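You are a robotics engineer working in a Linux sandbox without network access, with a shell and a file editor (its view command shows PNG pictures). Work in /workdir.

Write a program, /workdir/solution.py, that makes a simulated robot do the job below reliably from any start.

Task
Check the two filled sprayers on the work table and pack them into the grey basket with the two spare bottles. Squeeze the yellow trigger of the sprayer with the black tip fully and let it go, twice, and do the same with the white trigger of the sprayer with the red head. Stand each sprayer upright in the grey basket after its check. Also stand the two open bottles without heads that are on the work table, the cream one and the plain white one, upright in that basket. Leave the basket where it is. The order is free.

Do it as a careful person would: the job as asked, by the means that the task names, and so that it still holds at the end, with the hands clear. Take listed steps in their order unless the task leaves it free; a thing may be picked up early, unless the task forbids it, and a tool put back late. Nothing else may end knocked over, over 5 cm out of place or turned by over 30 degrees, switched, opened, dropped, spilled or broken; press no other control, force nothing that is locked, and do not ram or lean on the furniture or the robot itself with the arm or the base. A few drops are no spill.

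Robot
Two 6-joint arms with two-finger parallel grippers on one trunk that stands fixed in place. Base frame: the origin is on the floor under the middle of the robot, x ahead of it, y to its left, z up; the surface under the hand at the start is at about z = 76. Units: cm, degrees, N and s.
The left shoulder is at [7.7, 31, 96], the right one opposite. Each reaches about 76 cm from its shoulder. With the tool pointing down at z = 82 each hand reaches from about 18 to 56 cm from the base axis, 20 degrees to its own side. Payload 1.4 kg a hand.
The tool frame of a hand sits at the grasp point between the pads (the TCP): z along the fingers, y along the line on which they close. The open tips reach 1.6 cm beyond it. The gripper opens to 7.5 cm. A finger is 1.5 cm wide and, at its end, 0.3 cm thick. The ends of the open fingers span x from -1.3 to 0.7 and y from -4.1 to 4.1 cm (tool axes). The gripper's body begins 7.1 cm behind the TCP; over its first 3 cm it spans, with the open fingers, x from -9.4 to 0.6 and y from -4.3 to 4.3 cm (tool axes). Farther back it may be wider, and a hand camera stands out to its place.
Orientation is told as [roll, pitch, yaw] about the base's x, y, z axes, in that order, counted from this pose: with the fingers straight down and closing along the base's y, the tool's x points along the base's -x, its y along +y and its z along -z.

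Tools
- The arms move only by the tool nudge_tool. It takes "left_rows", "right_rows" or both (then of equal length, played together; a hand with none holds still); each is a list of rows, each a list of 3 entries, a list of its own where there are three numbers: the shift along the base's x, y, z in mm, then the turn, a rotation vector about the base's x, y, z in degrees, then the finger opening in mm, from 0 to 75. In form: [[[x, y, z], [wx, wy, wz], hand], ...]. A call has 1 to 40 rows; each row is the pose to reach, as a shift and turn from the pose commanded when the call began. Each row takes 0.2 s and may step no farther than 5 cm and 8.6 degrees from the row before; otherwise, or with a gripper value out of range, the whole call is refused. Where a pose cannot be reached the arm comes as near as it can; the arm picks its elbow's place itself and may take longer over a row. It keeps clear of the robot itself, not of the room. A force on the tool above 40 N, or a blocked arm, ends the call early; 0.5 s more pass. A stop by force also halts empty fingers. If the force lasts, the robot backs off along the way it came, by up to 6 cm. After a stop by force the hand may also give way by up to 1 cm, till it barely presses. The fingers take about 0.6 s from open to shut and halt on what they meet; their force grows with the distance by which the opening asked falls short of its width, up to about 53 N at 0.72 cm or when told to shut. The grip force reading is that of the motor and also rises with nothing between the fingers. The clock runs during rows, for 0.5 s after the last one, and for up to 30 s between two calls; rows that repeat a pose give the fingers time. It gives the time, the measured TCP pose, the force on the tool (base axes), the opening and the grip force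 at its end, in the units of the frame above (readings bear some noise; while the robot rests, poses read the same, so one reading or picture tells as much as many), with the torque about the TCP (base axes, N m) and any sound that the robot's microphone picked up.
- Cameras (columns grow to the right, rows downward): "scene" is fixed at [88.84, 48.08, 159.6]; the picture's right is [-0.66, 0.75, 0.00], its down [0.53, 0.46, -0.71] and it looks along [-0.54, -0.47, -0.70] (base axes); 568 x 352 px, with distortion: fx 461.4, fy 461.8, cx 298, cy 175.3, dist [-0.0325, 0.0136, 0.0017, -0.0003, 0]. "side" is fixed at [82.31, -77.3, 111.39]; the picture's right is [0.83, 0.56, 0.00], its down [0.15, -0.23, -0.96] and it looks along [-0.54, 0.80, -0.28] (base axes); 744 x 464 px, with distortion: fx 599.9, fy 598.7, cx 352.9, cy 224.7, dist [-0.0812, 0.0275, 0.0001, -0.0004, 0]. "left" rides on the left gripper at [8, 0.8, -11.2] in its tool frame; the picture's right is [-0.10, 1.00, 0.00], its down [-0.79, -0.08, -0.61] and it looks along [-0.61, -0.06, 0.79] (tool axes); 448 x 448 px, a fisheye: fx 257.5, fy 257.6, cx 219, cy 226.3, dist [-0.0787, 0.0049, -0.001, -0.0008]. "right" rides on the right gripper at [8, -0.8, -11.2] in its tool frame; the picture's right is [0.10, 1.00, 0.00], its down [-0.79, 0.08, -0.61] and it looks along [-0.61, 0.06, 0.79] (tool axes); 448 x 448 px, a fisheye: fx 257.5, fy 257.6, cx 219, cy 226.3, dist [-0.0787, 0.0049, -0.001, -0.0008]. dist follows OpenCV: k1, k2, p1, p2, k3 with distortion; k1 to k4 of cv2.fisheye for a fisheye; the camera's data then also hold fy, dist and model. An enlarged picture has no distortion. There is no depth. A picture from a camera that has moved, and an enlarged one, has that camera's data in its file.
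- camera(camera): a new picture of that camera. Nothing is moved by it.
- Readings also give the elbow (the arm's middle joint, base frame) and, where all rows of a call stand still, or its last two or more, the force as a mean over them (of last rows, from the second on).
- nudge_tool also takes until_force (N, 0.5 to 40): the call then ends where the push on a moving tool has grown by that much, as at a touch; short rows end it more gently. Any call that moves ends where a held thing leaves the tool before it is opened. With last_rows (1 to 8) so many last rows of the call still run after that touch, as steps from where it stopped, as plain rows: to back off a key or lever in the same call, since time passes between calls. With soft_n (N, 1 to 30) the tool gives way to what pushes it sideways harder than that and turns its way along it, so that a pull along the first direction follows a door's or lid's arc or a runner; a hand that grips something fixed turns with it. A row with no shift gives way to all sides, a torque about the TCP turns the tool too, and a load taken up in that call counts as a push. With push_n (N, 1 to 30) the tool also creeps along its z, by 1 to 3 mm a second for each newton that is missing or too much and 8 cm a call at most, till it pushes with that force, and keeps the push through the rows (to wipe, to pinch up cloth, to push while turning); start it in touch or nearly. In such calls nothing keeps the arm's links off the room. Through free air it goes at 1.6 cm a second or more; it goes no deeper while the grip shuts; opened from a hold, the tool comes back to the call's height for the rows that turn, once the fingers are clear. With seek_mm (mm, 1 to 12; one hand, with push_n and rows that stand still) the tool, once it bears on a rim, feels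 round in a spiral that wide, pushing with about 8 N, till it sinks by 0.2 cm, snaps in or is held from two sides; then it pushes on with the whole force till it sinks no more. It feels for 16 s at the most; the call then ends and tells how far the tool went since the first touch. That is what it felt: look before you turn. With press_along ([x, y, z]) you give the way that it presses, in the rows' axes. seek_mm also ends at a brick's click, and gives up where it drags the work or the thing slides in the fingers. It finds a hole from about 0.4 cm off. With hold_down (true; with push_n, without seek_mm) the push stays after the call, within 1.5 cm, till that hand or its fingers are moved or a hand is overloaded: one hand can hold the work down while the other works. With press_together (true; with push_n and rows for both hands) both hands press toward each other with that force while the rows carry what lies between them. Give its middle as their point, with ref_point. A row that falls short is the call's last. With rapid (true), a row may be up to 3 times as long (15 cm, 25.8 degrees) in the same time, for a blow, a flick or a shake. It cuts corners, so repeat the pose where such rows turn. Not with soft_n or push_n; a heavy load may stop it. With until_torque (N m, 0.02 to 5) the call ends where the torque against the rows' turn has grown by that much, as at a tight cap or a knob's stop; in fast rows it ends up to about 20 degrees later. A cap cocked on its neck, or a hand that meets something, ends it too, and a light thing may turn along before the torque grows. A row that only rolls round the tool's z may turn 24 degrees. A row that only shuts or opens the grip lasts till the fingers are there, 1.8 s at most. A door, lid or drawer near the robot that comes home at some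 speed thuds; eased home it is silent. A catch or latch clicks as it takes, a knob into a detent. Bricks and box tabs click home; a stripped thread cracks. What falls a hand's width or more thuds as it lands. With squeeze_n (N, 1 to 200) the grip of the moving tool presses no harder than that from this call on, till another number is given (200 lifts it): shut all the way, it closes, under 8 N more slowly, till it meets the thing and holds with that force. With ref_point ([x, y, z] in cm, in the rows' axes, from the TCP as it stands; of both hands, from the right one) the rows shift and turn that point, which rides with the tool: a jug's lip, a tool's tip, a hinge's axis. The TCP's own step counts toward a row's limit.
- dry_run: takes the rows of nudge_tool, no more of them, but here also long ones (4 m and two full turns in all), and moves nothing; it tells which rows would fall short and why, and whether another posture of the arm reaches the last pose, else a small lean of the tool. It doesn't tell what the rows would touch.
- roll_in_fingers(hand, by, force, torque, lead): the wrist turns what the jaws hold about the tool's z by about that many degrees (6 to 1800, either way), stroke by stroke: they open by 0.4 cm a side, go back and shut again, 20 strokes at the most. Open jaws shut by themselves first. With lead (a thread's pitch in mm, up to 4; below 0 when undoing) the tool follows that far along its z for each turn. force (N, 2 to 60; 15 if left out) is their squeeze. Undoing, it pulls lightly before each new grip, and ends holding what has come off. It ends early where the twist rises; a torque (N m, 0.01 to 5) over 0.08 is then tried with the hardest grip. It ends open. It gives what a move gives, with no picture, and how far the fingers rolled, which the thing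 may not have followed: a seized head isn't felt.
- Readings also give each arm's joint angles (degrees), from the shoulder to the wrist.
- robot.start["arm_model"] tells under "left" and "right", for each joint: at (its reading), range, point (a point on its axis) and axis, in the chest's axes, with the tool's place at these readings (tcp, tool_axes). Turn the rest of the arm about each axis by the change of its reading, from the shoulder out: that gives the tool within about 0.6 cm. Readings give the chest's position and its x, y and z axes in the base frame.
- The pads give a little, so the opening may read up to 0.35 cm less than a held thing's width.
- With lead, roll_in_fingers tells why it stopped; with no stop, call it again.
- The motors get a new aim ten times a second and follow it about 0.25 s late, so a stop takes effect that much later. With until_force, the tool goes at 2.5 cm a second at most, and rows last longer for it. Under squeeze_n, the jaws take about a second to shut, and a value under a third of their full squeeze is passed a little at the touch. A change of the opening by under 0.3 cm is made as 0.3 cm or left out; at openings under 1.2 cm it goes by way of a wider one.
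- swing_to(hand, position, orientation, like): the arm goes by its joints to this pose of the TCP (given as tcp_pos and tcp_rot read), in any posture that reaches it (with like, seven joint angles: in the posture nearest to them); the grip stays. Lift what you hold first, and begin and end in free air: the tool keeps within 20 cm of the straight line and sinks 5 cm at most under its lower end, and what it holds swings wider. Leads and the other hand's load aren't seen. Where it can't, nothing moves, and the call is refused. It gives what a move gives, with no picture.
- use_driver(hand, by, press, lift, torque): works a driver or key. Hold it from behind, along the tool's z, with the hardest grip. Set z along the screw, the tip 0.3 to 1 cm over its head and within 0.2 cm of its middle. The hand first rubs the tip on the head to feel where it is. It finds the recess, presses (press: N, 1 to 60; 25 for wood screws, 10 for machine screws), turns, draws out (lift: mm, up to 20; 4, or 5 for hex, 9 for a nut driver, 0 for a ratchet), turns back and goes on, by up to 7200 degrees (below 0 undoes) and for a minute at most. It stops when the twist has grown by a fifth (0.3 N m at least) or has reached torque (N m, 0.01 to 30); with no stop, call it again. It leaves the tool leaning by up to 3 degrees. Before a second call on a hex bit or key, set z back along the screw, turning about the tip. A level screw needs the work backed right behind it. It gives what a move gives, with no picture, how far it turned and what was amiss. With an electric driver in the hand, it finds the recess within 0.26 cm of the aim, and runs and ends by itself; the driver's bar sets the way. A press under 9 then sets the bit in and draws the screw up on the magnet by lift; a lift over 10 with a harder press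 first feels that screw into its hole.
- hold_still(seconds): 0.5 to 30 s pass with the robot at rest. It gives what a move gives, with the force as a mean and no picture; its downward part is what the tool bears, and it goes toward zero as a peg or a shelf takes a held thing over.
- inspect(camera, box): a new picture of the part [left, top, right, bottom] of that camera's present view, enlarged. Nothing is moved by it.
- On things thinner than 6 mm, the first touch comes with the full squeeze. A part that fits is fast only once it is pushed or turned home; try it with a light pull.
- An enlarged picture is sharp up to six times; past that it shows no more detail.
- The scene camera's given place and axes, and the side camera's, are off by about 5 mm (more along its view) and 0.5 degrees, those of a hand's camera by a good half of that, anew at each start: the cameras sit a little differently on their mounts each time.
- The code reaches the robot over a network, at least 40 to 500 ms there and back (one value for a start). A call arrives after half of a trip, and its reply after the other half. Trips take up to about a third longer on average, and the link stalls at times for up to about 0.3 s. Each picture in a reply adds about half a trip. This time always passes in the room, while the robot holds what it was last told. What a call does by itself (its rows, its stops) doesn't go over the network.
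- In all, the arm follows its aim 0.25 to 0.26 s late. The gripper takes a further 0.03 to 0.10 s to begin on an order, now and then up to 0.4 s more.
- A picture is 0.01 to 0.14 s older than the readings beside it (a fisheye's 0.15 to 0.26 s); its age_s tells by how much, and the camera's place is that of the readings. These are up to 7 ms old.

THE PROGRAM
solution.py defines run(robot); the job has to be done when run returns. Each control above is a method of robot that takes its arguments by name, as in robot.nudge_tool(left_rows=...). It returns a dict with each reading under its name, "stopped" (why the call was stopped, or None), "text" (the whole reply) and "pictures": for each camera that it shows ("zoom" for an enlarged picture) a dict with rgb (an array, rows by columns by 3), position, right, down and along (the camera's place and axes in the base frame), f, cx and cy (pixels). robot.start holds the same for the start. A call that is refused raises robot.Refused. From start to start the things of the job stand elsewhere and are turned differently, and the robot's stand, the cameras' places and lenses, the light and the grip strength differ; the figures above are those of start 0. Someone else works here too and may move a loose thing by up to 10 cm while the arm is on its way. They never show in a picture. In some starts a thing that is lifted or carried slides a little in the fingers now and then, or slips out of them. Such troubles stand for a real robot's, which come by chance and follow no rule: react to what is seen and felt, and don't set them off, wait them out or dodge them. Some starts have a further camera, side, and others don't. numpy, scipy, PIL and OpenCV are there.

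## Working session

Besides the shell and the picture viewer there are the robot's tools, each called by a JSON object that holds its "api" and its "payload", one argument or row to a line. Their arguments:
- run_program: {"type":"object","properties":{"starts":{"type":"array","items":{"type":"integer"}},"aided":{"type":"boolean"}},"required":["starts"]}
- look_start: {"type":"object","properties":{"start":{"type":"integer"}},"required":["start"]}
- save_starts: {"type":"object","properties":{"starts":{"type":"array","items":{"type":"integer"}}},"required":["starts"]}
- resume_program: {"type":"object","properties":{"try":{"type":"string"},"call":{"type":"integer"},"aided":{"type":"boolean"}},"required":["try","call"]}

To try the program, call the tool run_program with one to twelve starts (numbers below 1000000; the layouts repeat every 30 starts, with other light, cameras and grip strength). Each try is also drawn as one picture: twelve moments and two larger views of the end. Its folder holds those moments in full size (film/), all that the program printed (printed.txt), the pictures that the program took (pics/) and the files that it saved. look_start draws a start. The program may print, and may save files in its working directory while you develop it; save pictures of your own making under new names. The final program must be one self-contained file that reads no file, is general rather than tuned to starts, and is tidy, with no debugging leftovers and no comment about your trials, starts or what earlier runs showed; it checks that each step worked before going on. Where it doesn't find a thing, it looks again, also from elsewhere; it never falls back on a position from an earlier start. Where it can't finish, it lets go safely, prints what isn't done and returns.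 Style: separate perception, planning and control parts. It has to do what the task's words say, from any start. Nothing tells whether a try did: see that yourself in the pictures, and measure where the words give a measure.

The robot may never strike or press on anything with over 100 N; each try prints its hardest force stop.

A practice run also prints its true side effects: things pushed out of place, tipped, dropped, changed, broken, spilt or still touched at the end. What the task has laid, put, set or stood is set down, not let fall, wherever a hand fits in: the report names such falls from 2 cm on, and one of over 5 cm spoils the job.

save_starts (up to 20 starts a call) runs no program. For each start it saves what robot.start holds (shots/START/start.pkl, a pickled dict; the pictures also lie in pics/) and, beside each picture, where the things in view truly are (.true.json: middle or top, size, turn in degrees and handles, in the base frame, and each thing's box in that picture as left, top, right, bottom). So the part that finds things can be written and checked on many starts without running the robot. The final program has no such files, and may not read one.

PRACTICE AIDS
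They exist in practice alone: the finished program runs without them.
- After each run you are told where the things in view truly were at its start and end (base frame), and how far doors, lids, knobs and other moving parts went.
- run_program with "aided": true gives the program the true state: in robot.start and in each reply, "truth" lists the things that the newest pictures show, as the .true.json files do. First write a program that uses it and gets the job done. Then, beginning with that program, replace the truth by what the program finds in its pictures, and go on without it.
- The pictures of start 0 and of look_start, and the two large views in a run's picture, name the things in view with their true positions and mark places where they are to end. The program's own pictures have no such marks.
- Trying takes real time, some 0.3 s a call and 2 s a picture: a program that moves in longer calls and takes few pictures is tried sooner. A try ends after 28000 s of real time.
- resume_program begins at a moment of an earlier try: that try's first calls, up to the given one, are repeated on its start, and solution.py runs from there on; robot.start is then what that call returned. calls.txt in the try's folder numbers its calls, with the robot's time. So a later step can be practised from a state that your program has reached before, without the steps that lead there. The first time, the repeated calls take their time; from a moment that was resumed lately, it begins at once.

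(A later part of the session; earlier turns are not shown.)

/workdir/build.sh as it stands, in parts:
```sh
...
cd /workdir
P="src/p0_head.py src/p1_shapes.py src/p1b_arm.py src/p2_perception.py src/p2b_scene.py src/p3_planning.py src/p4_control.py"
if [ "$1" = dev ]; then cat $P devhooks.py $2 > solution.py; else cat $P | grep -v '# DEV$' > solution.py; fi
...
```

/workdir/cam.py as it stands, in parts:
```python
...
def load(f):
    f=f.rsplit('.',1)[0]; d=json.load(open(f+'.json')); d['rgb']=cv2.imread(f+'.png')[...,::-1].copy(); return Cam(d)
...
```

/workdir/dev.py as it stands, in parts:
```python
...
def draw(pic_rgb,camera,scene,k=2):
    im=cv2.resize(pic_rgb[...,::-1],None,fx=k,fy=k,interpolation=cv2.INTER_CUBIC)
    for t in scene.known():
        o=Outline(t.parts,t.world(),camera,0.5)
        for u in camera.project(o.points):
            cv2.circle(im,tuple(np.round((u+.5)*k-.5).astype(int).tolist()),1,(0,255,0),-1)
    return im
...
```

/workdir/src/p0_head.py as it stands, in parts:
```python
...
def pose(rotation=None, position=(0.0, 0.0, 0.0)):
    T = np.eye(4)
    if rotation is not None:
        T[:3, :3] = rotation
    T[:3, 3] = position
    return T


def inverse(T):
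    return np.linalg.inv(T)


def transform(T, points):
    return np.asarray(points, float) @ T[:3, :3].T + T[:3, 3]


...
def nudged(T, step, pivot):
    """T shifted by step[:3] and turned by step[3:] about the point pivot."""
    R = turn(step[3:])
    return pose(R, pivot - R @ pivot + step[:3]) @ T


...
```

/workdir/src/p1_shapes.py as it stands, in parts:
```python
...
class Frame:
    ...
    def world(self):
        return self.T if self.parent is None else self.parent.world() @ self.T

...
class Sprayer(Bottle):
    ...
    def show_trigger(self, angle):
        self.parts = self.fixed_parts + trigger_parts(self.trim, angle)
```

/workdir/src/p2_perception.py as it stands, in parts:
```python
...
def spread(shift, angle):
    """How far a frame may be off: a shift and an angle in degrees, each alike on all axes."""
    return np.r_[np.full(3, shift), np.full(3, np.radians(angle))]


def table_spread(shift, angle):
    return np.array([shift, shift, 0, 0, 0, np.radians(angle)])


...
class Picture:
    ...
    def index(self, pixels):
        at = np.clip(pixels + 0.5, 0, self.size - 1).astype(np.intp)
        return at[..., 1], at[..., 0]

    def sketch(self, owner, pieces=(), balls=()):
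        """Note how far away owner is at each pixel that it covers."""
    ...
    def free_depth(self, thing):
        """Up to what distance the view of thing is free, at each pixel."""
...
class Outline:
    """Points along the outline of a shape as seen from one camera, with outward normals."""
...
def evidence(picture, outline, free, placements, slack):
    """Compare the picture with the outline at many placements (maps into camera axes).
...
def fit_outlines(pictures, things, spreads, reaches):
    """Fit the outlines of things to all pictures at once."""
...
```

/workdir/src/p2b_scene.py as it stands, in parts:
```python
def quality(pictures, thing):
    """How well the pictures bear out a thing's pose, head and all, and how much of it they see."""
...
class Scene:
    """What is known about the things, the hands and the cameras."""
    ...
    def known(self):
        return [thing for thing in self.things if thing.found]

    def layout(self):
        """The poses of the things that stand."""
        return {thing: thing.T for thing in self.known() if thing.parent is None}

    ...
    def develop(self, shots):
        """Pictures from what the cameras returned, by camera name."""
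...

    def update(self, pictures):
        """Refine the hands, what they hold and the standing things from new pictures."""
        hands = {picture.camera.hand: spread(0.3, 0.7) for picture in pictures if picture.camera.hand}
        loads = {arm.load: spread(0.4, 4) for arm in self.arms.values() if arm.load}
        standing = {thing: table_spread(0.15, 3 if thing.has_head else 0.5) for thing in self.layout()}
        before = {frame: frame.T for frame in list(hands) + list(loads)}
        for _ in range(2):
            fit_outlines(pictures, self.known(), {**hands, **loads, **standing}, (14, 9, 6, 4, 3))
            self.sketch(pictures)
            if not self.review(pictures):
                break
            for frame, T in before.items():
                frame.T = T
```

{"api": "run_program", "payload": {
  "starts": [1,8,12,27],
  "aided": true
}}

```text
start 1: the program ran to its end; ended at 97 s after 30 calls; force stops 0; side effects: none; picture: runs/009_start1/film.png
truly, at the start (base frame, cm): black-tipped spray head trigger middle [37.0, 35.5, 92.4], turned to -0.0 degrees (shut 0.0, open 20.0); spray bottle middle [37.0, 32.0, 83.7], turned -90.0 degrees; grey basket top [42.0, 0.5, 76.3], turned -168.0 degrees; red spray head trigger middle [37.0, -25.5, 92.4], turned to -0.0 degrees (shut 0.0, open 20.0); spray bottle middle [37.0, -22.0, 83.7], turned 90.0 degrees; spray bottle middle [52.0, -21.0, 83.7], turned -90.0 degrees; spray bottle middle [66.8, 34.4, 83.7], turned 173.0 degrees; black-tipped spray head nozzle middle [37.0, 36.9, 96.3], turned to 90.0 degrees (shut 0.0, open 90.0); red spray head middle [37.0, -22.4, 86.8], turned 90.0 degrees; black-tipped spray head middle [37.0, 32.4, 86.8], turned -90.0 degrees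; red spray head nozzle middle [37.0, -26.9, 96.3], turned to 90.0 degrees (shut 0.0, open 90.0); basket middle [42.0, 0.5, 81.3], turned -168.0 degrees; sponge middle [60.0, 65.0, 77.6]
truly, at the end (base frame, cm): black-tipped spray head trigger middle [37.0, 35.5, 92.4], turned to -0.0 degrees (shut 0.0, open 20.0); spray bottle middle [37.0, 32.0, 83.7], turned -90.0 degrees; grey basket top [42.0, 0.5, 76.3], turned -168.0 degrees; red spray head trigger middle [37.0, -25.5, 92.4], turned to -0.0 degrees (shut 0.0, open 20.0); spray bottle middle [37.0, -22.0, 83.7], turned 90.0 degrees; spray bottle middle [52.0, -21.0, 83.7], turned -90.0 degrees; spray bottle middle [66.8, 34.4, 83.7], turned 173.0 degrees; black-tipped spray head nozzle middle [37.0, 36.9, 96.3], turned to 90.0 degrees (shut 0.0, open 90.0); black-tipped spray head middle [37.0, 32.4, 86.8], turned -90.0 degrees; red spray head nozzle middle [37.0, -26.9, 96.3], turned to 90.0 degrees (shut 0.0, open 90.0); red spray head middle [37.0, -22.4, 86.8], turned 90.0 degrees; basket middle [42.0, 0.5, 81.3], turned -168.0 degrees
truly, parts that move: black-tipped spray head trigger turns from 0 (shut) to 20 (open) degrees: -0 at the start, -0 to -0 on the way, -0 at the end; red spray head trigger turns from 0 (shut) to 20 (open) degrees: -0 at the start, -0 to -0 on the way, -0 at the end; black-tipped spray head nozzle turns from 0 (shut) to 90 (open) degrees: 90 at the start, 90 to 90 on the way, 90 at the end; red spray head nozzle turns from 0 (shut) to 90 (open) degrees: 90 at the start, 90 to 90 on the way, 90 at the end
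   detect grey basket [41.5  1.2 76. ] 0.61 2.0
   detect sprayer with the red head [ 36.5 -21.5  76. ] 0.61 2.0
   detect sprayer with the black tip [36.4 33.2 76. ] 0.56 1.71
   detect first open bottle [66.5 35.6 76. ] 0.86 2.0
   detect second open bottle [ 51.6 -20.4  76. ] 0.9 1.84
 0.74/3.6 0.72/3.5 0.78/3.1 0.87/3.7 0.85/2.9
 0.73/3.6 0.72/3.5 0.77/3.1 0.87/3.7 0.85/2.9
  look001 bla-trig -0.0 red-trig -0.0 y basket[0.0, -0.2, 0.0] red head[0.1, -0.1, 0.0] lack tip[-0.1, -0.4, 0.0] n bottle[-0.2, -0.3, 0.0] n bottle[0.0, -0.1, 0.0]
sprayer with the red head 1.7107567011745364 right
  look002 bla-trig -0.0 red-trig -0.0 y basket[0.0, -0.2, 0.0] red head[0.1, -0.1, 0.0] lack tip[-0.1, -0.4, 0.0] n bottle[-0.2, -0.3, 0.0] n bottle[0.0, -0.1, 0.0]
sprayer with the black tip 1.4586699416767177 left
  look003 bla-trig -0.0 red-trig -0.0 y basket[0.0, -0.2, 0.0] red head[0.1, -0.1, 0.0] lack tip[-0.1, -0.4, 0.0] n bottle[-0.2, -0.3, 0.0] n bottle[0.0, -0.1, 0.0]
  look004 bla-trig -0.0 red-trig -0.0 y basket[0.0, -0.2, 0.0] red head[0.1, -0.1, 0.0] lack tip[-0.1, -0.4, 0.0] n bottle[-0.2, -0.3, 0.0] n bottle[0.0, -0.1, 0.0]
  look005 bla-trig -0.0 red-trig -0.0 y basket[0.0, -0.2, 0.0] red head[0.1, -0.1, 0.0] lack tip[-0.1, -0.4, 0.0] n bottle[-0.2, -0.3, 0.0] n bottle[0.0, -0.1, 0.0]
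  look006 bla-trig -0.0 red-trig -0.0 y basket[0.0, -0.2, 0.0] red head[0.1, -0.1, 0.0] lack tip[-0.1, -0.4, 0.0] n bottle[-0.2, -0.3, 0.0] n bottle[0.0, -0.1, 0.0]
  look007 bla-trig -0.0 red-trig -0.0 y basket[0.0, -0.2, 0.0] red head[0.1, -0.1, 0.0] lack tip[-0.1, -0.4, 0.0] n bottle[-0.2, -0.3, 0.0] n bottle[0.0, -0.1, 0.0]

start 8: the program ran to its end; ended at 80 s after 29 calls; force stops 0; side effects: none; picture: runs/009_start8/film.png
truly, at the start (base frame, cm): black-tipped spray head trigger middle [37.0, 30.4, 92.4], turned to -0.0 degrees (shut 0.0, open 20.0); spray bottle middle [37.0, 27.0, 83.7], turned -90.0 degrees; grey basket top [43.1, -5.9, 76.3], turned 3.0 degrees; red spray head trigger middle [37.0, -30.5, 92.4], turned to -0.0 degrees (shut 0.0, open 20.0); spray bottle middle [37.0, -27.0, 83.7], turned 90.0 degrees; spray bottle middle [58.4, -26.3, 83.7], turned 94.0 degrees; spray bottle middle [54.9, 30.9, 83.7], turned 108.0 degrees; red spray head middle [37.0, -27.4, 86.8], turned 90.0 degrees; red spray head nozzle middle [37.0, -31.9, 96.3], turned to 90.0 degrees (shut 0.0, open 90.0); black-tipped spray head middle [37.0, 27.4, 86.8], turned -90.0 degrees; black-tipped spray head nozzle middle [37.0, 31.9, 96.3], turned to 90.0 degrees (shut 0.0, open 90.0); basket middle [43.1, -5.9, 81.3], turned 3.0 degrees
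truly, at the end (base frame, cm): black-tipped spray head trigger middle [37.0, 30.4, 92.4], turned to -0.0 degrees (shut 0.0, open 20.0); spray bottle middle [37.0, 27.0, 83.7], turned -90.0 degrees; grey basket top [43.1, -5.9, 76.3], turned 3.0 degrees; red spray head trigger middle [37.0, -30.5, 92.4], turned to -0.0 degrees (shut 0.0, open 20.0); spray bottle middle [37.0, -27.0, 83.7], turned 90.0 degrees; spray bottle middle [58.4, -26.3, 83.7], turned 94.0 degrees; spray bottle middle [54.9, 30.9, 83.7], turned 108.0 degrees; black-tipped spray head nozzle middle [37.0, 31.9, 96.3], turned to 90.0 degrees (shut 0.0, open 90.0); black-tipped spray head middle [37.0, 27.4, 86.8], turned -90.0 degrees; red spray head nozzle middle [37.0, -31.9, 96.3], turned to 90.0 degrees (shut 0.0, open 90.0); red spray head middle [37.0, -27.4, 86.8], turned 90.0 degrees; basket middle [43.1, -5.9, 81.3], turned 3.0 degrees; sponge middle [60.0, 60.0, 77.6]
truly, parts that move: black-tipped spray head trigger turns from 0 (shut) to 20 (open) degrees: -0 at the start, -0 to -0 on the way, -0 at the end; red spray head trigger turns from 0 (shut) to 20 (open) degrees: -0 at the start, -0 to -0 on the way, -0 at the end; red spray head nozzle turns from 0 (shut) to 90 (open) degrees: 90 at the start, 90 to 90 on the way, 90 at the end; black-tipped spray head nozzle turns from 0 (shut) to 90 (open) degrees: 90 at the start, 90 to 90 on the way, 90 at the end
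   detect grey basket [41.6 -4.  76. ] 0.48 2.0
   detect sprayer with the red head [ 35.5 -25.3  76. ] 0.37 1.61
   detect sprayer with the black tip [36.4 26.  76. ] 0.48 2.0
   detect first open bottle [ 57.2 -24.6  76. ] 0.54 1.82
   detect second open bottle [54.3 30.  76. ] 0.48 1.88
 0.68/3.8 0.81/3.6 0.62/3.3 0.86/3.6
   detect sprayer with the red head [ 36.7 -26.9  76. ] 0.72 2.81
 0.70/3.7 0.74/2.8 0.82/3.6 0.76/3.0 0.86/3.6
  look001 bla-trig -0.0 red-trig -0.0 y basket[-0.2, -0.0, 0.0] red head[-0.2, 0.1, 0.0] lack tip[-0.1, -0.2, 0.0] n bottle[-0.3, 0.0, 0.0] n bottle[-0.2, -0.2, 0.0]
sprayer with the red head 1.7619673093050712 right
  look002 bla-trig -0.0 red-trig -0.0 y basket[-0.2, -0.0, 0.0] red head[-0.2, 0.1, 0.0] lack tip[-0.1, -0.2, 0.0] n bottle[-0.3, 0.0, 0.0] n bottle[-0.2, -0.2, 0.0]
sprayer with the black tip 1.6872246434543925 left
  look003 bla-trig -0.0 red-trig -0.0 y basket[-0.2, -0.0, 0.0] red head[-0.2, 0.1, 0.0] lack tip[-0.1, -0.2, 0.0] n bottle[-0.3, 0.0, 0.0] n bottle[-0.2, -0.2, 0.0]
  look004 bla-trig -0.0 red-trig -0.0 y basket[-0.2, -0.0, 0.0] red head[-0.2, 0.1, 0.0] lack tip[-0.1, -0.2, 0.0] n bottle[-0.3, 0.0, 0.0] n bottle[-0.2, -0.2, 0.0]
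  look005 bla-trig -0.0 red-trig -0.0 y basket[-0.2, -0.0, 0.0] red head[-0.2, 0.1, 0.0] lack tip[-0.1, -0.2, 0.0] n bottle[-0.3, 0.0, 0.0] n bottle[-0.2, -0.2, 0.0]
  look006 bla-trig -0.0 red-trig -0.0 y basket[-0.2, -0.0, 0.0] red head[-0.2, 0.1, 0.0] lack tip[-0.1, -0.2, 0.0] n bottle[-0.3, 0.0, 0.0] n bottle[-0.2, -0.2, 0.0]
  look007 bla-trig -0.0 red-trig -0.0 y basket[-0.2, -0.0, 0.0] red head[-0.2, 0.1, 0.0] lack tip[-0.1, -0.2, 0.0] n bottle[-0.3, 0.0, 0.0] n bottle[-0.2, -0.2, 0.0]

start 12: the program ran to its end; ended at 61 s after 21 calls; force stops 0; side effects: none; picture: runs/009_start12/film.png
truly, at the start (base frame, cm): black-tipped spray head trigger middle [42.0, 30.4, 92.4], turned to -0.0 degrees (shut 0.0, open 20.0); spray bottle middle [42.0, 27.0, 83.7], turned -90.0 degrees; grey basket top [56.8, -2.7, 76.3], turned -88.0 degrees; red spray head trigger middle [42.0, -30.5, 92.4], turned to -0.0 degrees (shut 0.0, open 20.0); spray bottle middle [42.0, -27.0, 83.7], turned 90.0 degrees; spray bottle middle [58.0, -32.4, 83.7], turned -177.0 degrees; spray bottle middle [61.2, 24.5, 83.7], turned -169.0 degrees; red spray head middle [42.0, -27.4, 86.8], turned 90.0 degrees; red spray head nozzle middle [42.0, -31.9, 96.3], turned to 90.0 degrees (shut 0.0, open 90.0); black-tipped spray head nozzle middle [42.0, 31.9, 96.3], turned to 90.0 degrees (shut 0.0, open 90.0); black-tipped spray head middle [42.0, 27.4, 86.8], turned -90.0 degrees; basket middle [56.8, -2.7, 81.3], turned -88.0 degrees
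truly, at the end (base frame, cm): black-tipped spray head trigger middle [42.0, 30.4, 92.4], turned to -0.0 degrees (shut 0.0, open 20.0); spray bottle middle [42.0, 27.0, 83.7], turned -90.0 degrees; grey basket top [56.8, -2.7, 76.3], turned -88.0 degrees; red spray head trigger middle [42.0, -30.5, 92.4], turned to -0.0 degrees (shut 0.0, open 20.0); spray bottle middle [42.0, -27.0, 83.7], turned 90.0 degrees; spray bottle middle [58.0, -32.4, 83.7], turned -177.0 degrees; spray bottle middle [61.2, 24.5, 83.7], turned -169.0 degrees; black-tipped spray head middle [42.0, 27.4, 86.8], turned -90.0 degrees; black-tipped spray head nozzle middle [42.0, 31.9, 96.3], turned to 90.0 degrees (shut 0.0, open 90.0); red spray head nozzle middle [42.0, -31.9, 96.3], turned to 90.0 degrees (shut 0.0, open 90.0); red spray head middle [42.0, -27.4, 86.8], turned 90.0 degrees; basket middle [56.8, -2.7, 81.3], turned -88.0 degrees; sponge middle [65.0, 60.0, 77.6]
truly, parts that move: black-tipped spray head trigger turns from 0 (shut) to 20 (open) degrees: -0 at the start, -0 to -0 on the way, -0 at the end; red spray head trigger turns from 0 (shut) to 20 (open) degrees: -0 at the start, -0 to -0 on the way, -0 at the end; red spray head nozzle turns from 0 (shut) to 90 (open) degrees: 90 at the start, 90 to 90 on the way, 90 at the end; black-tipped spray head nozzle turns from 0 (shut) to 90 (open) degrees: 90 at the start, 90 to 90 on the way, 90 at the end
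   detect grey basket [56.5 -3.2 76. ] 0.55 2.0
   detect sprayer with the red head [ 42.  -26.5  76. ] 0.56 1.74
   detect sprayer with the black tip [41.6 26.4 76. ] 0.46 2.0
   detect first open bottle [ 58.1 -32.   76. ] 0.81 1.71
   detect second open bottle [60.8 23.9 76. ] 0.87 0.98
 0.71/3.7 0.76/3.6 0.76/4.0 0.77/3.1 0.85/2.0
 0.70/3.7 0.76/3.6 0.76/4.0 0.77/3.0 0.85/2.0
  look001 bla-trig -0.0 red-trig -0.0 red head[-0.2, -0.1, 0.0] lack tip[-0.2, -0.3, 0.0] n bottle[-0.2, -0.1, 0.0] n bottle[-0.3, -0.3, 0.0]
sprayer with the red head 1.981891987255914 right
  look002 bla-trig -0.0 red-trig -0.0 y basket[-0.2, -0.2, 0.0] red head[-0.2, -0.1, 0.0] lack tip[-0.2, -0.3, 0.0] n bottle[-0.2, -0.1, 0.0] n bottle[-0.3, -0.3, 0.0]
sprayer with the black tip 1.984534486217788 left
  look003 bla-trig -0.0 red-trig -0.0 y basket[-0.2, -0.2, 0.0] red head[-0.2, -0.1, 0.0] lack tip[-0.2, -0.3, 0.0] n bottle[-0.2, -0.1, 0.0] n bottle[-0.3, -0.3, 0.0]
  look004 bla-trig -0.0 red-trig -0.0 y basket[-0.2, -0.2, 0.0] red head[-0.2, -0.1, 0.0] lack tip[-0.2, -0.3, 0.0] n bottle[-0.2, -0.1, 0.0] n bottle[-0.3, -0.3, 0.0]
  look005 bla-trig -0.0 red-trig -0.0 y basket[-0.2, -0.2, 0.0] red head[-0.2, -0.1, 0.0] lack tip[-0.2, -0.3, 0.0] n bottle[-0.2, -0.1, 0.0] n bottle[-0.3, -0.3, 0.0]

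start 27: the program ran to its end; ended at 79 s after 28 calls; force stops 0; side effects: none; picture: runs/009_start27/film.png
truly, at the start (base frame, cm): black-tipped spray head trigger middle [37.0, 25.4, 92.4], turned to -0.0 degrees (shut 0.0, open 20.0); spray bottle middle [37.0, 22.0, 83.7], turned -90.0 degrees; grey basket top [44.8, -6.9, 76.3], turned -3.0 degrees; red spray head trigger middle [37.0, -35.5, 92.4], turned to -0.0 degrees (shut 0.0, open 20.0); spray bottle middle [37.0, -32.0, 83.7], turned 90.0 degrees; spray bottle middle [59.2, -37.1, 83.7], turned 179.0 degrees; spray bottle middle [65.7, 20.3, 83.7], turned -68.0 degrees; red spray head middle [37.0, -32.4, 86.8], turned 90.0 degrees; red spray head nozzle middle [37.0, -36.9, 96.3], turned to 90.0 degrees (shut 0.0, open 90.0); black-tipped spray head nozzle middle [37.0, 26.9, 96.3], turned to 90.0 degrees (shut 0.0, open 90.0); black-tipped spray head middle [37.0, 22.4, 86.8], turned -90.0 degrees; basket middle [44.8, -6.9, 81.3], turned -3.0 degrees; sponge middle [60.0, 55.0, 77.6]
truly, at the end (base frame, cm): black-tipped spray head trigger middle [37.0, 25.4, 92.4], turned to -0.0 degrees (shut 0.0, open 20.0); spray bottle middle [37.0, 22.0, 83.7], turned -90.0 degrees; grey basket top [44.8, -6.9, 76.3], turned -3.0 degrees; red spray head trigger middle [37.0, -35.5, 92.4], turned to -0.0 degrees (shut 0.0, open 20.0); spray bottle middle [37.0, -32.0, 83.7], turned 90.0 degrees; spray bottle middle [59.2, -37.1, 83.7], turned 179.0 degrees; spray bottle middle [65.7, 20.3, 83.7], turned -68.0 degrees; black-tipped spray head middle [37.0, 22.4, 86.8], turned -90.0 degrees; basket middle [44.8, -6.9, 81.3], turned -3.0 degrees
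truly, parts that move: black-tipped spray head trigger turns from 0 (shut) to 20 (open) degrees: -0 at the start, -0 to -0 on the way, -0 at the end; red spray head trigger turns from 0 (shut) to 20 (open) degrees: -0 at the start, -0 to -0 on the way, -0 at the end; red spray head nozzle turns from 0 (shut) to 90 (open) degrees: 90 at the start, 90 to 90 on the way, 90 at the end; black-tipped spray head nozzle turns from 0 (shut) to 90 (open) degrees: 90 at the start, 90 to 90 on the way, 90 at the end
   detect grey basket [45.2 -7.4 76. ] 0.4 2.0
   detect sprayer with the red head [ 37.3 -32.1  76. ] 0.7 2.0
   detect sprayer with the black tip [37.4 21.4 76. ] 0.36 1.53
   detect first open bottle [ 59.2 -37.4  76. ] 0.75 1.78
   detect second open bottle [65.9 19.3 76. ] 0.6 1.6
 0.63/3.8 0.79/3.1 0.84/3.2 0.73/3.5
   detect sprayer with the black tip [37.2 21.7 76. ] 0.71 2.98
 0.63/3.8 0.79/3.1 0.72/3.0 0.84/3.1 0.73/3.3
  look001 bla-trig -0.0 red-trig -0.0 y basket[0.1, -0.1, 0.0] red head[0.1, 0.0, -0.0] lack tip[0.1, -0.2, 0.0] n bottle[-0.0, 0.0, 0.0] n bottle[-0.1, -0.2, 0.0]
sprayer with the red head 1.752941549444352 right
  look002 bla-trig -0.0 red-trig -0.0 y basket[0.1, -0.1, 0.0] red head[0.1, 0.0, -0.0] lack tip[0.1, -0.2, 0.0] n bottle[-0.0, 0.0, 0.0] n bottle[-0.1, -0.2, 0.0]
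sprayer with the black tip 1.7275837554533313 left
  look003 bla-trig -0.0 red-trig -0.0 y basket[0.1, -0.1, 0.0] red head[0.1, 0.0, -0.0] lack tip[0.1, -0.2, 0.0] n bottle[-0.0, 0.0, 0.0] n bottle[-0.1, -0.2, 0.0]
  look004 bla-trig -0.0 red-trig -0.0 y basket[0.1, -0.1, 0.0] red head[0.1, 0.0, -0.0] lack tip[0.1, -0.2, 0.0] n bottle[-0.0, 0.0, 0.0] n bottle[-0.1, -0.2, 0.0]
  look005 bla-trig -0.0 red-trig -0.0 y basket[0.1, -0.1, 0.0] red head[0.1, 0.0, -0.0] lack tip[0.1, -0.2, 0.0] n bottle[-0.0, 0.0, 0.0] n bottle[-0.1, -0.2, 0.0]
  look006 bla-trig -0.0 red-trig -0.0 y basket[0.1, -0.1, 0.0] red head[0.1, 0.0, -0.0] lack tip[0.1, -0.2, 0.0] n bottle[-0.0, 0.0, 0.0] n bottle[-0.1, -0.2, 0.0]
  look007 bla-trig -0.0 red-trig -0.0 y basket[0.1, -0.1, 0.0] red head[0.1, 0.0, -0.0] lack tip[0.1, -0.2, 0.0] n bottle[-0.0, 0.0, 0.0] n bottle[-0.1, -0.2, 0.0]
```

```bash
cd /workdir && cat >> devhooks.py <<'E'
import builtins
def print(*a, **k):
    with open('dev.txt', 'a') as f: builtins.print(*a, file=f, **k)
E
cat >> dev.py <<'E'
def restore(run,n):
    s=pickle.load(open(f'{run}/start.pkl','rb')); L=pickle.load(open(f'{run}/look{n:03d}.pkl','rb')); st=L['state']
    sc=Scene(s)
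    for k,(r,h,w) in st['arms'].items(): a=sc.arms[k]; a.reading.T,a.hand.T,a.width=r,h,w
    for k,(T,w,aimed) in st['cams'].items(): c=sc.cameras[k]; c.T,c.wood,c.aimed=T,w,aimed
    for t,(T,par,found,packed,pivot,angle) in zip(sc.things,st['things']):
        t.T,t.found,t.packed,t.pivot=T,found,packed,pivot
        if par: t.parent=sc.arms[par].hand; sc.arms[par].load=t
        if angle: t.show_trigger(angle)
    return sc,L
def sheet(ims,cols,path,size=None):
    if size: ims=[cv2.resize(i,size,interpolation=cv2.INTER_AREA) for i in ims]
    ims=list(ims)+[ims[0]*0]*(-len(ims)%cols)
    cv2.imwrite(path,np.vstack([np.hstack(ims[i:i+cols]) for i in range(0,len(ims),cols)]))
E
cat > t4.py <<'E'
from dev import *
ims=[]
for r in (1,8,12,27):
    for n in range(2,8):
        try: sc,L=restore(f'runs/009_start{r}',n)
        except FileNotFoundError: continue
        P=sc.develop(L['shots']); ims.append(draw(P[0].rgb,P[0].camera,sc,1))
sheet(ims,6,'v/a.png',(336,336))
E
python3 t4.py
```

```text
(no output)
```

View /workdir/v/a.png

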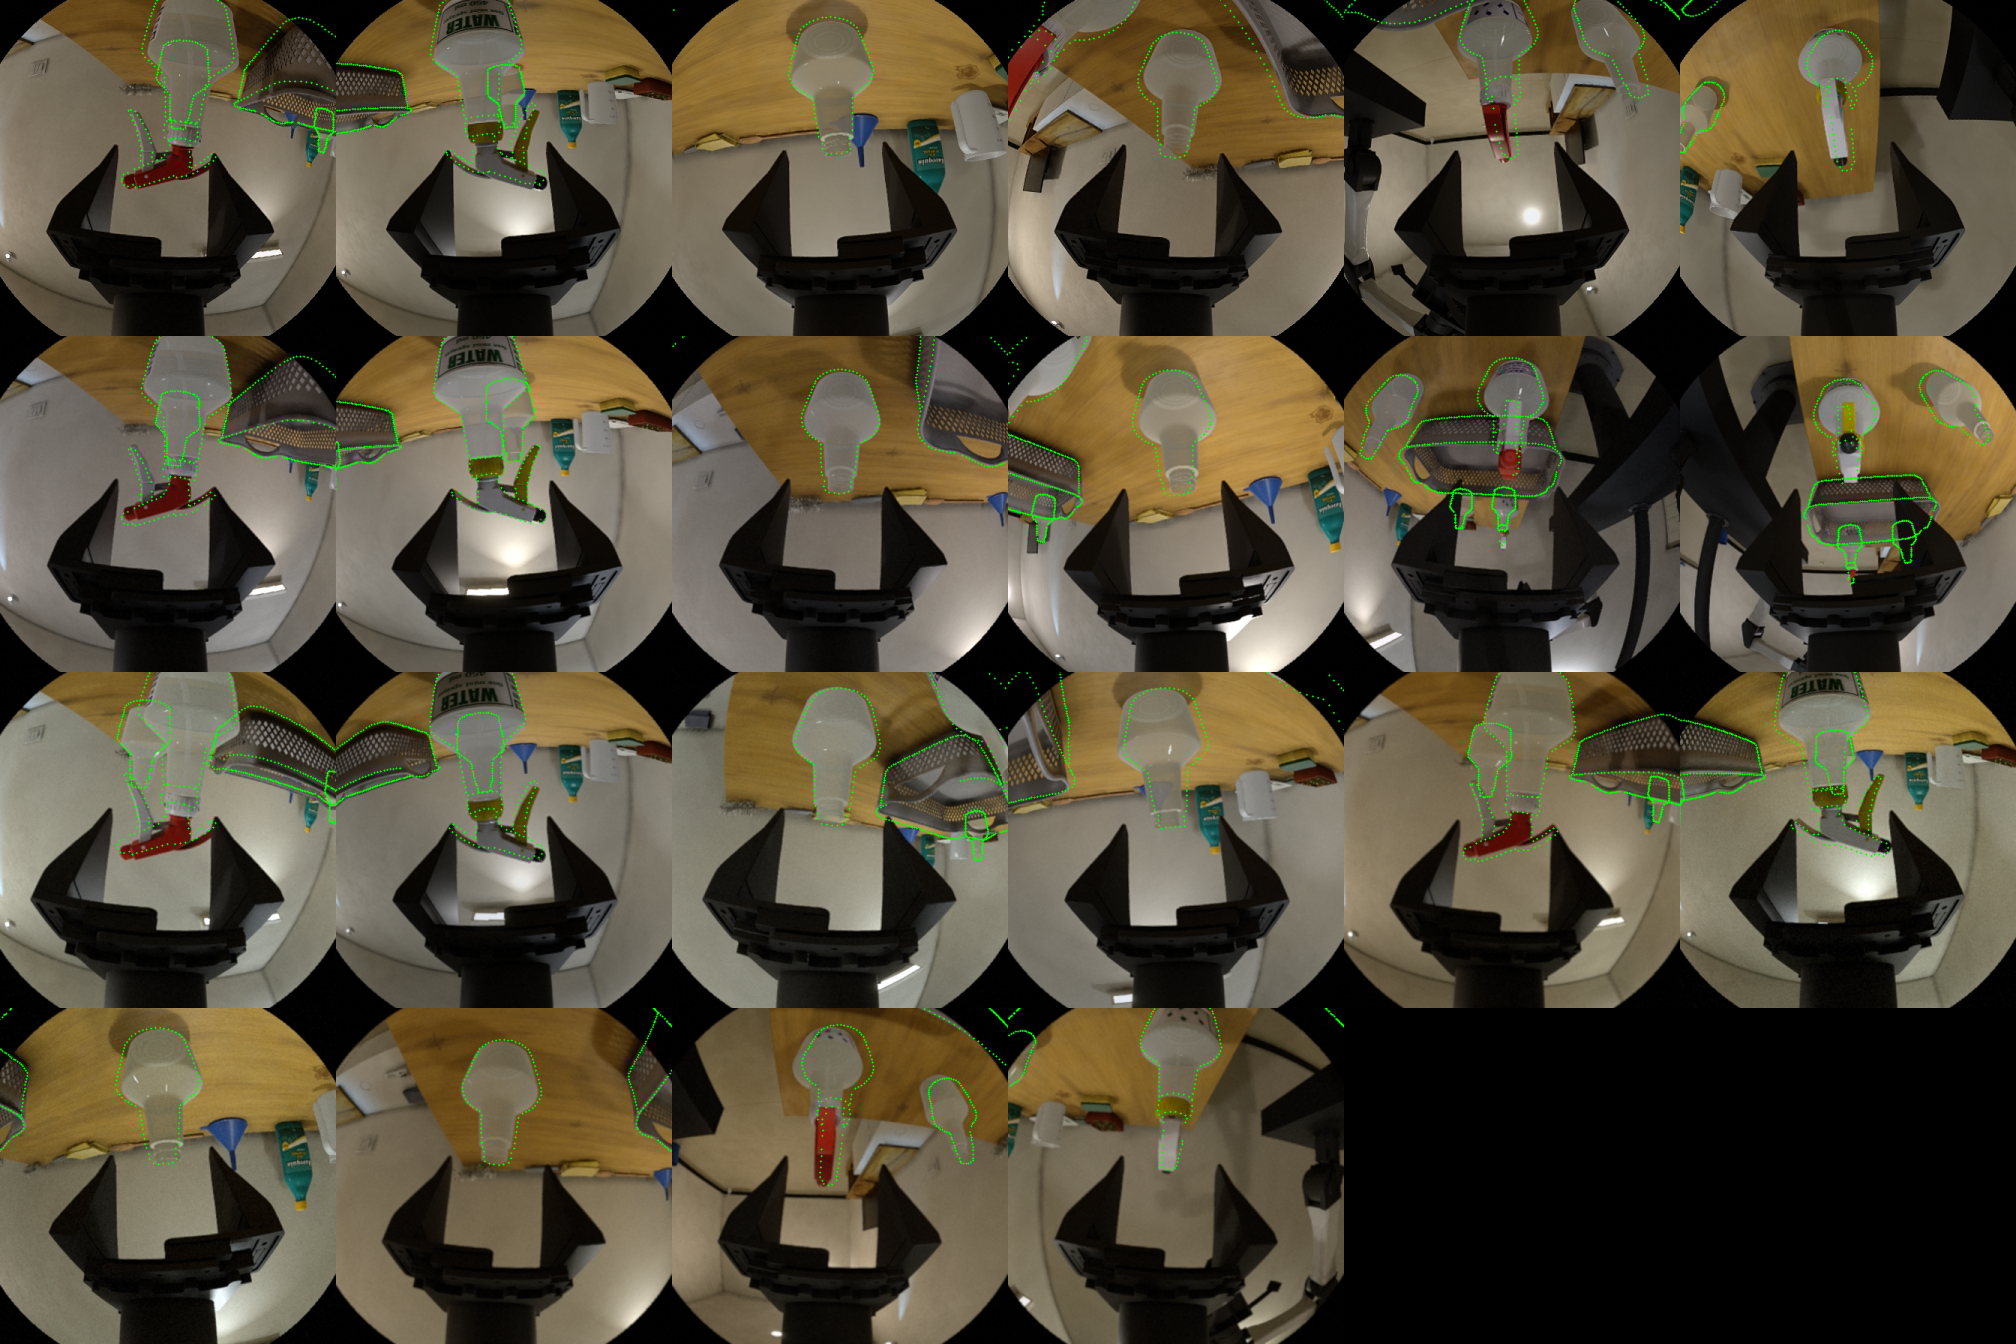

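```bash
cd /workdir && python3 - <<'E'
s=open('src/p2_perception.py').read()
s+='''

def shift_hand(picture, thing, limit):
    """Shift the hand's frame, by up to limit, to where its camera sees thing best."""
    camera = picture.camera
    free = picture.free_depth(thing)
    for step in (limit / 4, limit / 10):
        shifts = np.mgrid[-4:5, -4:5, -4:5].reshape(3, -1).T * step
        placements = np.tile(inverse(camera.world()), (len(shifts), 1, 1))
        placements[:, :3, 3] -= shifts
        outline = Outline(thing.parts, thing.world(), camera, 0.5)
        scores = evidence(picture, outline, free, placements, 0.7 * step)[0]
        best = shifts[(scores - 0.01 * (shifts ** 2).sum(1)).argmax()]
        camera.hand.T = camera.hand.T @ pose(position=camera.T[:3, :3] @ best)
'''
open('src/p2_perception.py','w').write(s)
s=open('src/p2b_scene.py').read()
i=s.index("    def update(")
s=s[:i]+'''    def refine(self, pictures):
        """Fit the hands, what they hold and the standing things to new pictures."""
        spreads = {thing: table_spread(0.15, 3 if thing.has_head else 0.5) for thing in self.layout()}
        for arm in self.arms.values():
            if any(picture.camera.hand is arm.hand for picture in pictures):
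                spreads[arm.hand] = spread(0.4, 0.8)
            if arm.load is not None:
                spreads[arm.load] = spread(0.4, 4)
        self.sketch(pictures)
        fit_outlines(pictures, self.known(), spreads, (12, 8, 6, 4, 3))
        self.sketch(pictures)
'''
open('src/p2b_scene.py','w').write(s)
E
cat > t5.py <<'E'
from dev import *
rng=np.random.default_rng(1); ims=[]
for r in map(int,sys.argv[1:]):
    for n in range(2,8):
        try: sc,L=restore(f'runs/009_start{r}',n)
        except FileNotFoundError: continue
        P=sc.develop(L['shots'])[:1]; f=sc.things[L['focus']]; H=P[0].camera.hand; H0=H.T.copy(); T0=[t.T for t in sc.things]
        res=[];Q=[]; t0=time.time()
        for k in range(7):
            H.T=H0@nudged(np.eye(4),rng.normal(size=6)*spread(.6,1.2)*(k>0),np.zeros(3))
            for t,T in zip(sc.things,T0): t.T=T
            sc.sketch(P); shift_hand(P[0],f,1.6); sc.refine(P)
            res.append((inverse(f.T)@H.world())[:3,3]); Q.append(quality(P,f)[0])
            if k==0: ims.append(draw(P[0].rgb,P[0].camera,sc,1)); d=(H.T-H0)[:3,3]
        res=np.array(res); print(r,n,f.name[-8:],d,np.linalg.norm(res-np.median(res,0),axis=1),np.array(Q),f'{(time.time()-t0)/7:.2f}s')
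sheet(ims,6,f'v/a{sys.argv[1]}.png',(336,336))
E
export OMP_NUM_THREADS=1 OPENBLAS_NUM_THREADS=1; (python3 t5.py 1 8 > /tmp/a.txt & python3 t5.py 12 27 > /tmp/b.txt; wait); cat /tmp/a.txt /tmp/b.txt
```

```text
1 2 red head [ 0.33 -0.35  0.09] [0.01 0.   0.01 0.03 0.   0.03 0.03] [0.71 0.71 0.71 0.71 0.71 0.71 0.71] 0.12s
1 3 lack tip [ 0.71 -0.25  0.13] [0.01 0.02 0.04 0.01 0.04 0.01 0.05] [0.81 0.8  0.81 0.8  0.8  0.82 0.81] 0.11s
1 4 n bottle [ 0.57 -0.13 -0.37] [0.06 0.38 0.12 0.24 0.   0.23 0.68] [0.82 0.82 0.82 0.82 0.82 0.82 0.83] 0.08s
1 5 n bottle [-0.47 -0.21 -0.15] [0.06 0.09 0.02 0.02 0.06 0.06 0.17] [0.97 0.97 0.97 0.97 0.97 0.97 0.97] 0.08s
1 6 red head [ 0.86  0.97 -0.59] [0.01 0.12 0.09 0.11 0.23 0.16 0.18] [0.58 0.59 0.48 0.54 0.54 0.51 0.51] 0.10s
1 7 lack tip [-0.05  0.64 -0.53] [0.04 0.07 0.19 0.14 0.04 0.86 0.15] [0.73 0.72 0.74 0.73 0.72 0.67 0.72] 0.09s
8 2 red head [-0.22 -0.22 -0.42] [0.01 0.05 0.03 0.12 0.02 0.01 0.02] [0.77 0.78 0.77 0.77 0.77 0.77 0.77] 0.11s
8 3 lack tip [ 0.23  0.07 -0.18] [0.   0.02 0.04 0.05 0.04 0.03 0.02] [0.83 0.82 0.82 0.83 0.83 0.83 0.83] 0.11s
8 4 n bottle [ 0.07 -0.37 -0.16] [0.04 0.05 0.1  0.12 0.08 0.39 0.  ] [0.99 0.99 0.99 0.99 0.99 0.99 0.99] 0.08s
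8 5 n bottle [-0.17 -0.56  0.07] [0.01 0.05 0.01 0.06 0.07 0.05 0.03] [0.93 0.93 0.93 0.92 0.93 0.92 0.93] 0.08s
8 6 red head [-0.15 -0.28  0.29] [0.13 0.52 0.04 0.02 0.15 0.17 0.52] [0.21 0.58 0.15 0.2  0.25 0.25 0.59] 0.10s
8 7 lack tip [-0.51 -0.22  0.05] [0.01 0.04 0.05 0.07 0.07 0.02 0.09] [0.71 0.72 0.71 0.72 0.69 0.71 0.7 ] 0.09s
12 2 red head [ 0.78 -0.41 -0.05] [0.01 0.01 0.02 0.03 0.01 0.04 0.03] [0.61 0.61 0.61 0.62 0.61 0.61 0.61] 0.12s
12 3 lack tip [ 0.56 -0.07  0.14] [0.01 0.06 0.02 0.07 0.05 0.03 1.28] [0.52 0.52 0.52 0.53 0.52 0.51 0.53] 0.11s
12 4 n bottle [-0.03  0.08 -0.29] [0.02 0.68 0.02 0.05 0.01 0.04 0.84] [0.95 0.95 0.95 0.95 0.94 0.94 0.95] 0.09s
12 5 n bottle [-0.08  0.22  0.02] [0.07 0.23 0.14 0.04 0.28 0.19 0.46] [0.78 0.78 0.78 0.78 0.78 0.79 0.79] 0.08s
27 2 red head [-0.12 -0.05 -0.43] [0.   0.06 0.05 0.02 0.06 0.06 0.07] [0.7  0.7  0.69 0.7  0.7  0.7  0.7 ] 0.11s
27 3 lack tip [-0.09 -0.26 -0.27] [0.01 0.02 0.05 0.02 0.   0.04 0.01] [0.76 0.75 0.74 0.77 0.77 0.78 0.76] 0.11s
27 4 n bottle [ 0.21 -0.42 -0.23] [0.03 0.41 0.15 0.26 0.17 0.   0.07] [0.81 0.81 0.81 0.8  0.81 0.81 0.8 ] 0.08s
27 5 n bottle [ 0.06  0.26 -0.1 ] [0.14 0.15 0.09 0.22 0.07 0.04 0.26] [0.97 0.97 0.97 0.97 0.97 0.97 0.97] 0.08s
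27 6 red head [ 0.12  0.57 -0.05] [0.02 0.11 0.09 0.01 0.13 0.07 0.07] [0.92 0.93 0.9  0.92 0.93 0.92 0.92] 0.09s
27 7 lack tip [ 0.5   0.33 -0.17] [0.04 0.14 0.01 0.25 0.14 0.22 0.17] [0.85 0.86 0.85 0.85 0.85 0.85 0.85] 0.09s
```

```bash
cd /workdir && cat > t5.py <<'E'
from dev import *
rng=np.random.default_rng(1); ims=[]
for r in map(int,sys.argv[1:]):
    for n in range(2,8):
        try: sc,L=restore(f'runs/009_start{r}',n)
        except FileNotFoundError: continue
        P=sc.develop(L['shots'])[:1]; f=sc.things[L['focus']]; H=P[0].camera.hand; H0=H.T.copy(); T0=[t.T for t in sc.things]
        res=[];Q=[]; t0=time.time(); I=[]
        for k in range(9):
            H.T=H0@nudged(np.eye(4),rng.normal(size=6)*spread(.6,1.2)*(k>0),np.zeros(3))
            for t,T in zip(sc.things,T0): t.T=T
            sc.sketch(P); shift_hand(P[0],f,1.6); sc.refine(P)
            res.append(transform(inverse(H.world())@f.T,(0,0,15))); Q.append(quality(P,f)[0])
            I.append(draw(P[0].rgb,P[0].camera,sc,1))
        res=np.array(res); e=np.linalg.norm(res-np.median(res,0),axis=1); print(r,n,f.name[-8:],e,np.array(Q))
        if e.max()>.25: ims+=[I[e.argmin()],I[e.argmax()]]
if ims: sheet(ims,4,f'v/a{sys.argv[1]}.png')
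E
rm -f v/a1.png v/a12.png; export OMP_NUM_THREADS=1 OPENBLAS_NUM_THREADS=1; (python3 t5.py 1 8 > /tmp/a.txt & python3 t5.py 12 27 > /tmp/b.txt; wait); cat /tmp/a.txt /tmp/b.txt; python3 -c "
import cv2,numpy as np,os
cv2.imwrite('v/a.png',np.vstack([cv2.imread(f) for f in('v/a1.png','v/a12.png') if os.path.exists(f)]))"
```

```text
1 2 red head [0.01 0.   0.01 0.02 0.   0.01 0.02 0.01 0.05] [0.71 0.71 0.71 0.71 0.71 0.71 0.71 0.71 0.72]
1 3 lack tip [0.   0.01 0.04 0.02 0.03 0.01 0.01 0.01 0.  ] [0.81 0.8  0.8  0.82 0.81 0.8  0.81 0.81 0.81]
1 4 n bottle [0.03 0.17 0.56 0.02 0.02 0.02 0.08 0.05 0.23] [0.82 0.82 0.83 0.82 0.82 0.82 0.82 0.82 0.82]
1 5 n bottle [0.04 0.   0.04 0.12 0.02 0.07 0.06 0.06 0.01] [0.97 0.97 0.97 0.97 0.97 0.97 0.96 0.96 0.97]
1 6 red head [0.03 0.05 0.02 0.03 0.22 0.01 0.03 0.11 0.15] [0.58 0.54 0.49 0.49 0.54 0.54 0.54 0.51 0.55]
1 7 lack tip [0.03 0.28 0.01 0.01 0.2  0.05 0.07 0.23 0.12] [0.73 0.69 0.74 0.73 0.7  0.72 0.73 0.75 0.74]
8 2 red head [0.01 0.01 0.04 0.03 0.   0.01 0.02 0.03 0.01] [0.77 0.77 0.78 0.77 0.77 0.77 0.77 0.77 0.77]
8 3 lack tip [0.02 0.02 0.   0.06 0.01 0.06 0.01 0.01 0.03] [0.83 0.83 0.83 0.83 0.83 0.83 0.82 0.82 0.83]
8 4 n bottle [0.09 0.05 0.01 0.23 0.15 0.11 0.06 0.02 0.3 ] [0.99 0.99 0.99 0.99 0.99 0.99 0.99 0.99 0.99]
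8 5 n bottle [0.   0.03 1.   0.03 0.08 0.02 0.02 0.05 0.08] [0.93 0.93 0.91 0.93 0.92 0.92 0.92 0.92 0.93]
8 6 red head [0.02 0.02 0.02 0.03 0.02 0.01 0.06 0.03 0.02] [0.21 0.6  0.59 0.58 0.57 0.57 0.58 0.6  0.59]
8 7 lack tip [0.03 0.   0.03 0.02 0.03 0.08 0.01 0.01 1.15] [0.71 0.71 0.73 0.7  0.7  0.7  0.71 0.71 0.46]
12 2 red head [0.01 0.02 0.01 0.01 0.   0.01 0.03 0.   0.01] [0.61 0.61 0.61 0.62 0.61 0.61 0.61 0.61 0.61]
12 3 lack tip [0.02 0.03 0.06 0.01 0.85 0.02 0.9  0.02 0.65] [0.52 0.53 0.52 0.51 0.53 0.51 0.56 0.5  0.54]
12 4 n bottle [0.   0.02 0.68 0.   0.02 0.02 0.01 0.01 0.02] [0.95 0.94 0.95 0.95 0.95 0.95 0.95 0.95 0.95]
12 5 n bottle [0.03 0.   0.18 0.21 0.07 0.09 0.35 0.32 0.04] [0.78 0.78 0.79 0.78 0.78 0.78 0.78 0.78 0.78]
27 2 red head [0.   0.03 0.01 0.05 0.05 0.   0.02 0.05 0.01] [0.7  0.7  0.69 0.7  0.7  0.7  0.7  0.7  0.69]
27 3 lack tip [0.   0.01 0.   0.01 0.04 0.   0.03 0.04 0.03] [0.76 0.77 0.77 0.76 0.78 0.77 0.74 0.75 0.75]
27 4 n bottle [0.09 0.03 0.28 0.08 0.05 0.02 0.07 0.29 0.03] [0.81 0.81 0.8  0.81 0.81 0.81 0.81 0.8  0.81]
27 5 n bottle [0.06 0.01 0.06 0.35 0.09 0.32 0.09 0.   0.2 ] [0.97 0.97 0.97 0.97 0.97 0.97 0.97 0.97 0.97]
27 6 red head [0.02 0.11 0.06 0.12 0.17 0.16 0.12 0.07 0.04] [0.92 0.89 0.89 0.93 0.86 0.93 0.93 0.92 0.92]
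27 7 lack tip [0.07 0.05 0.28 0.04 0.17 0.02 0.03 0.22 0.09] [0.85 0.85 0.85 0.85 0.85 0.83 0.84 0.85 0.85]
```

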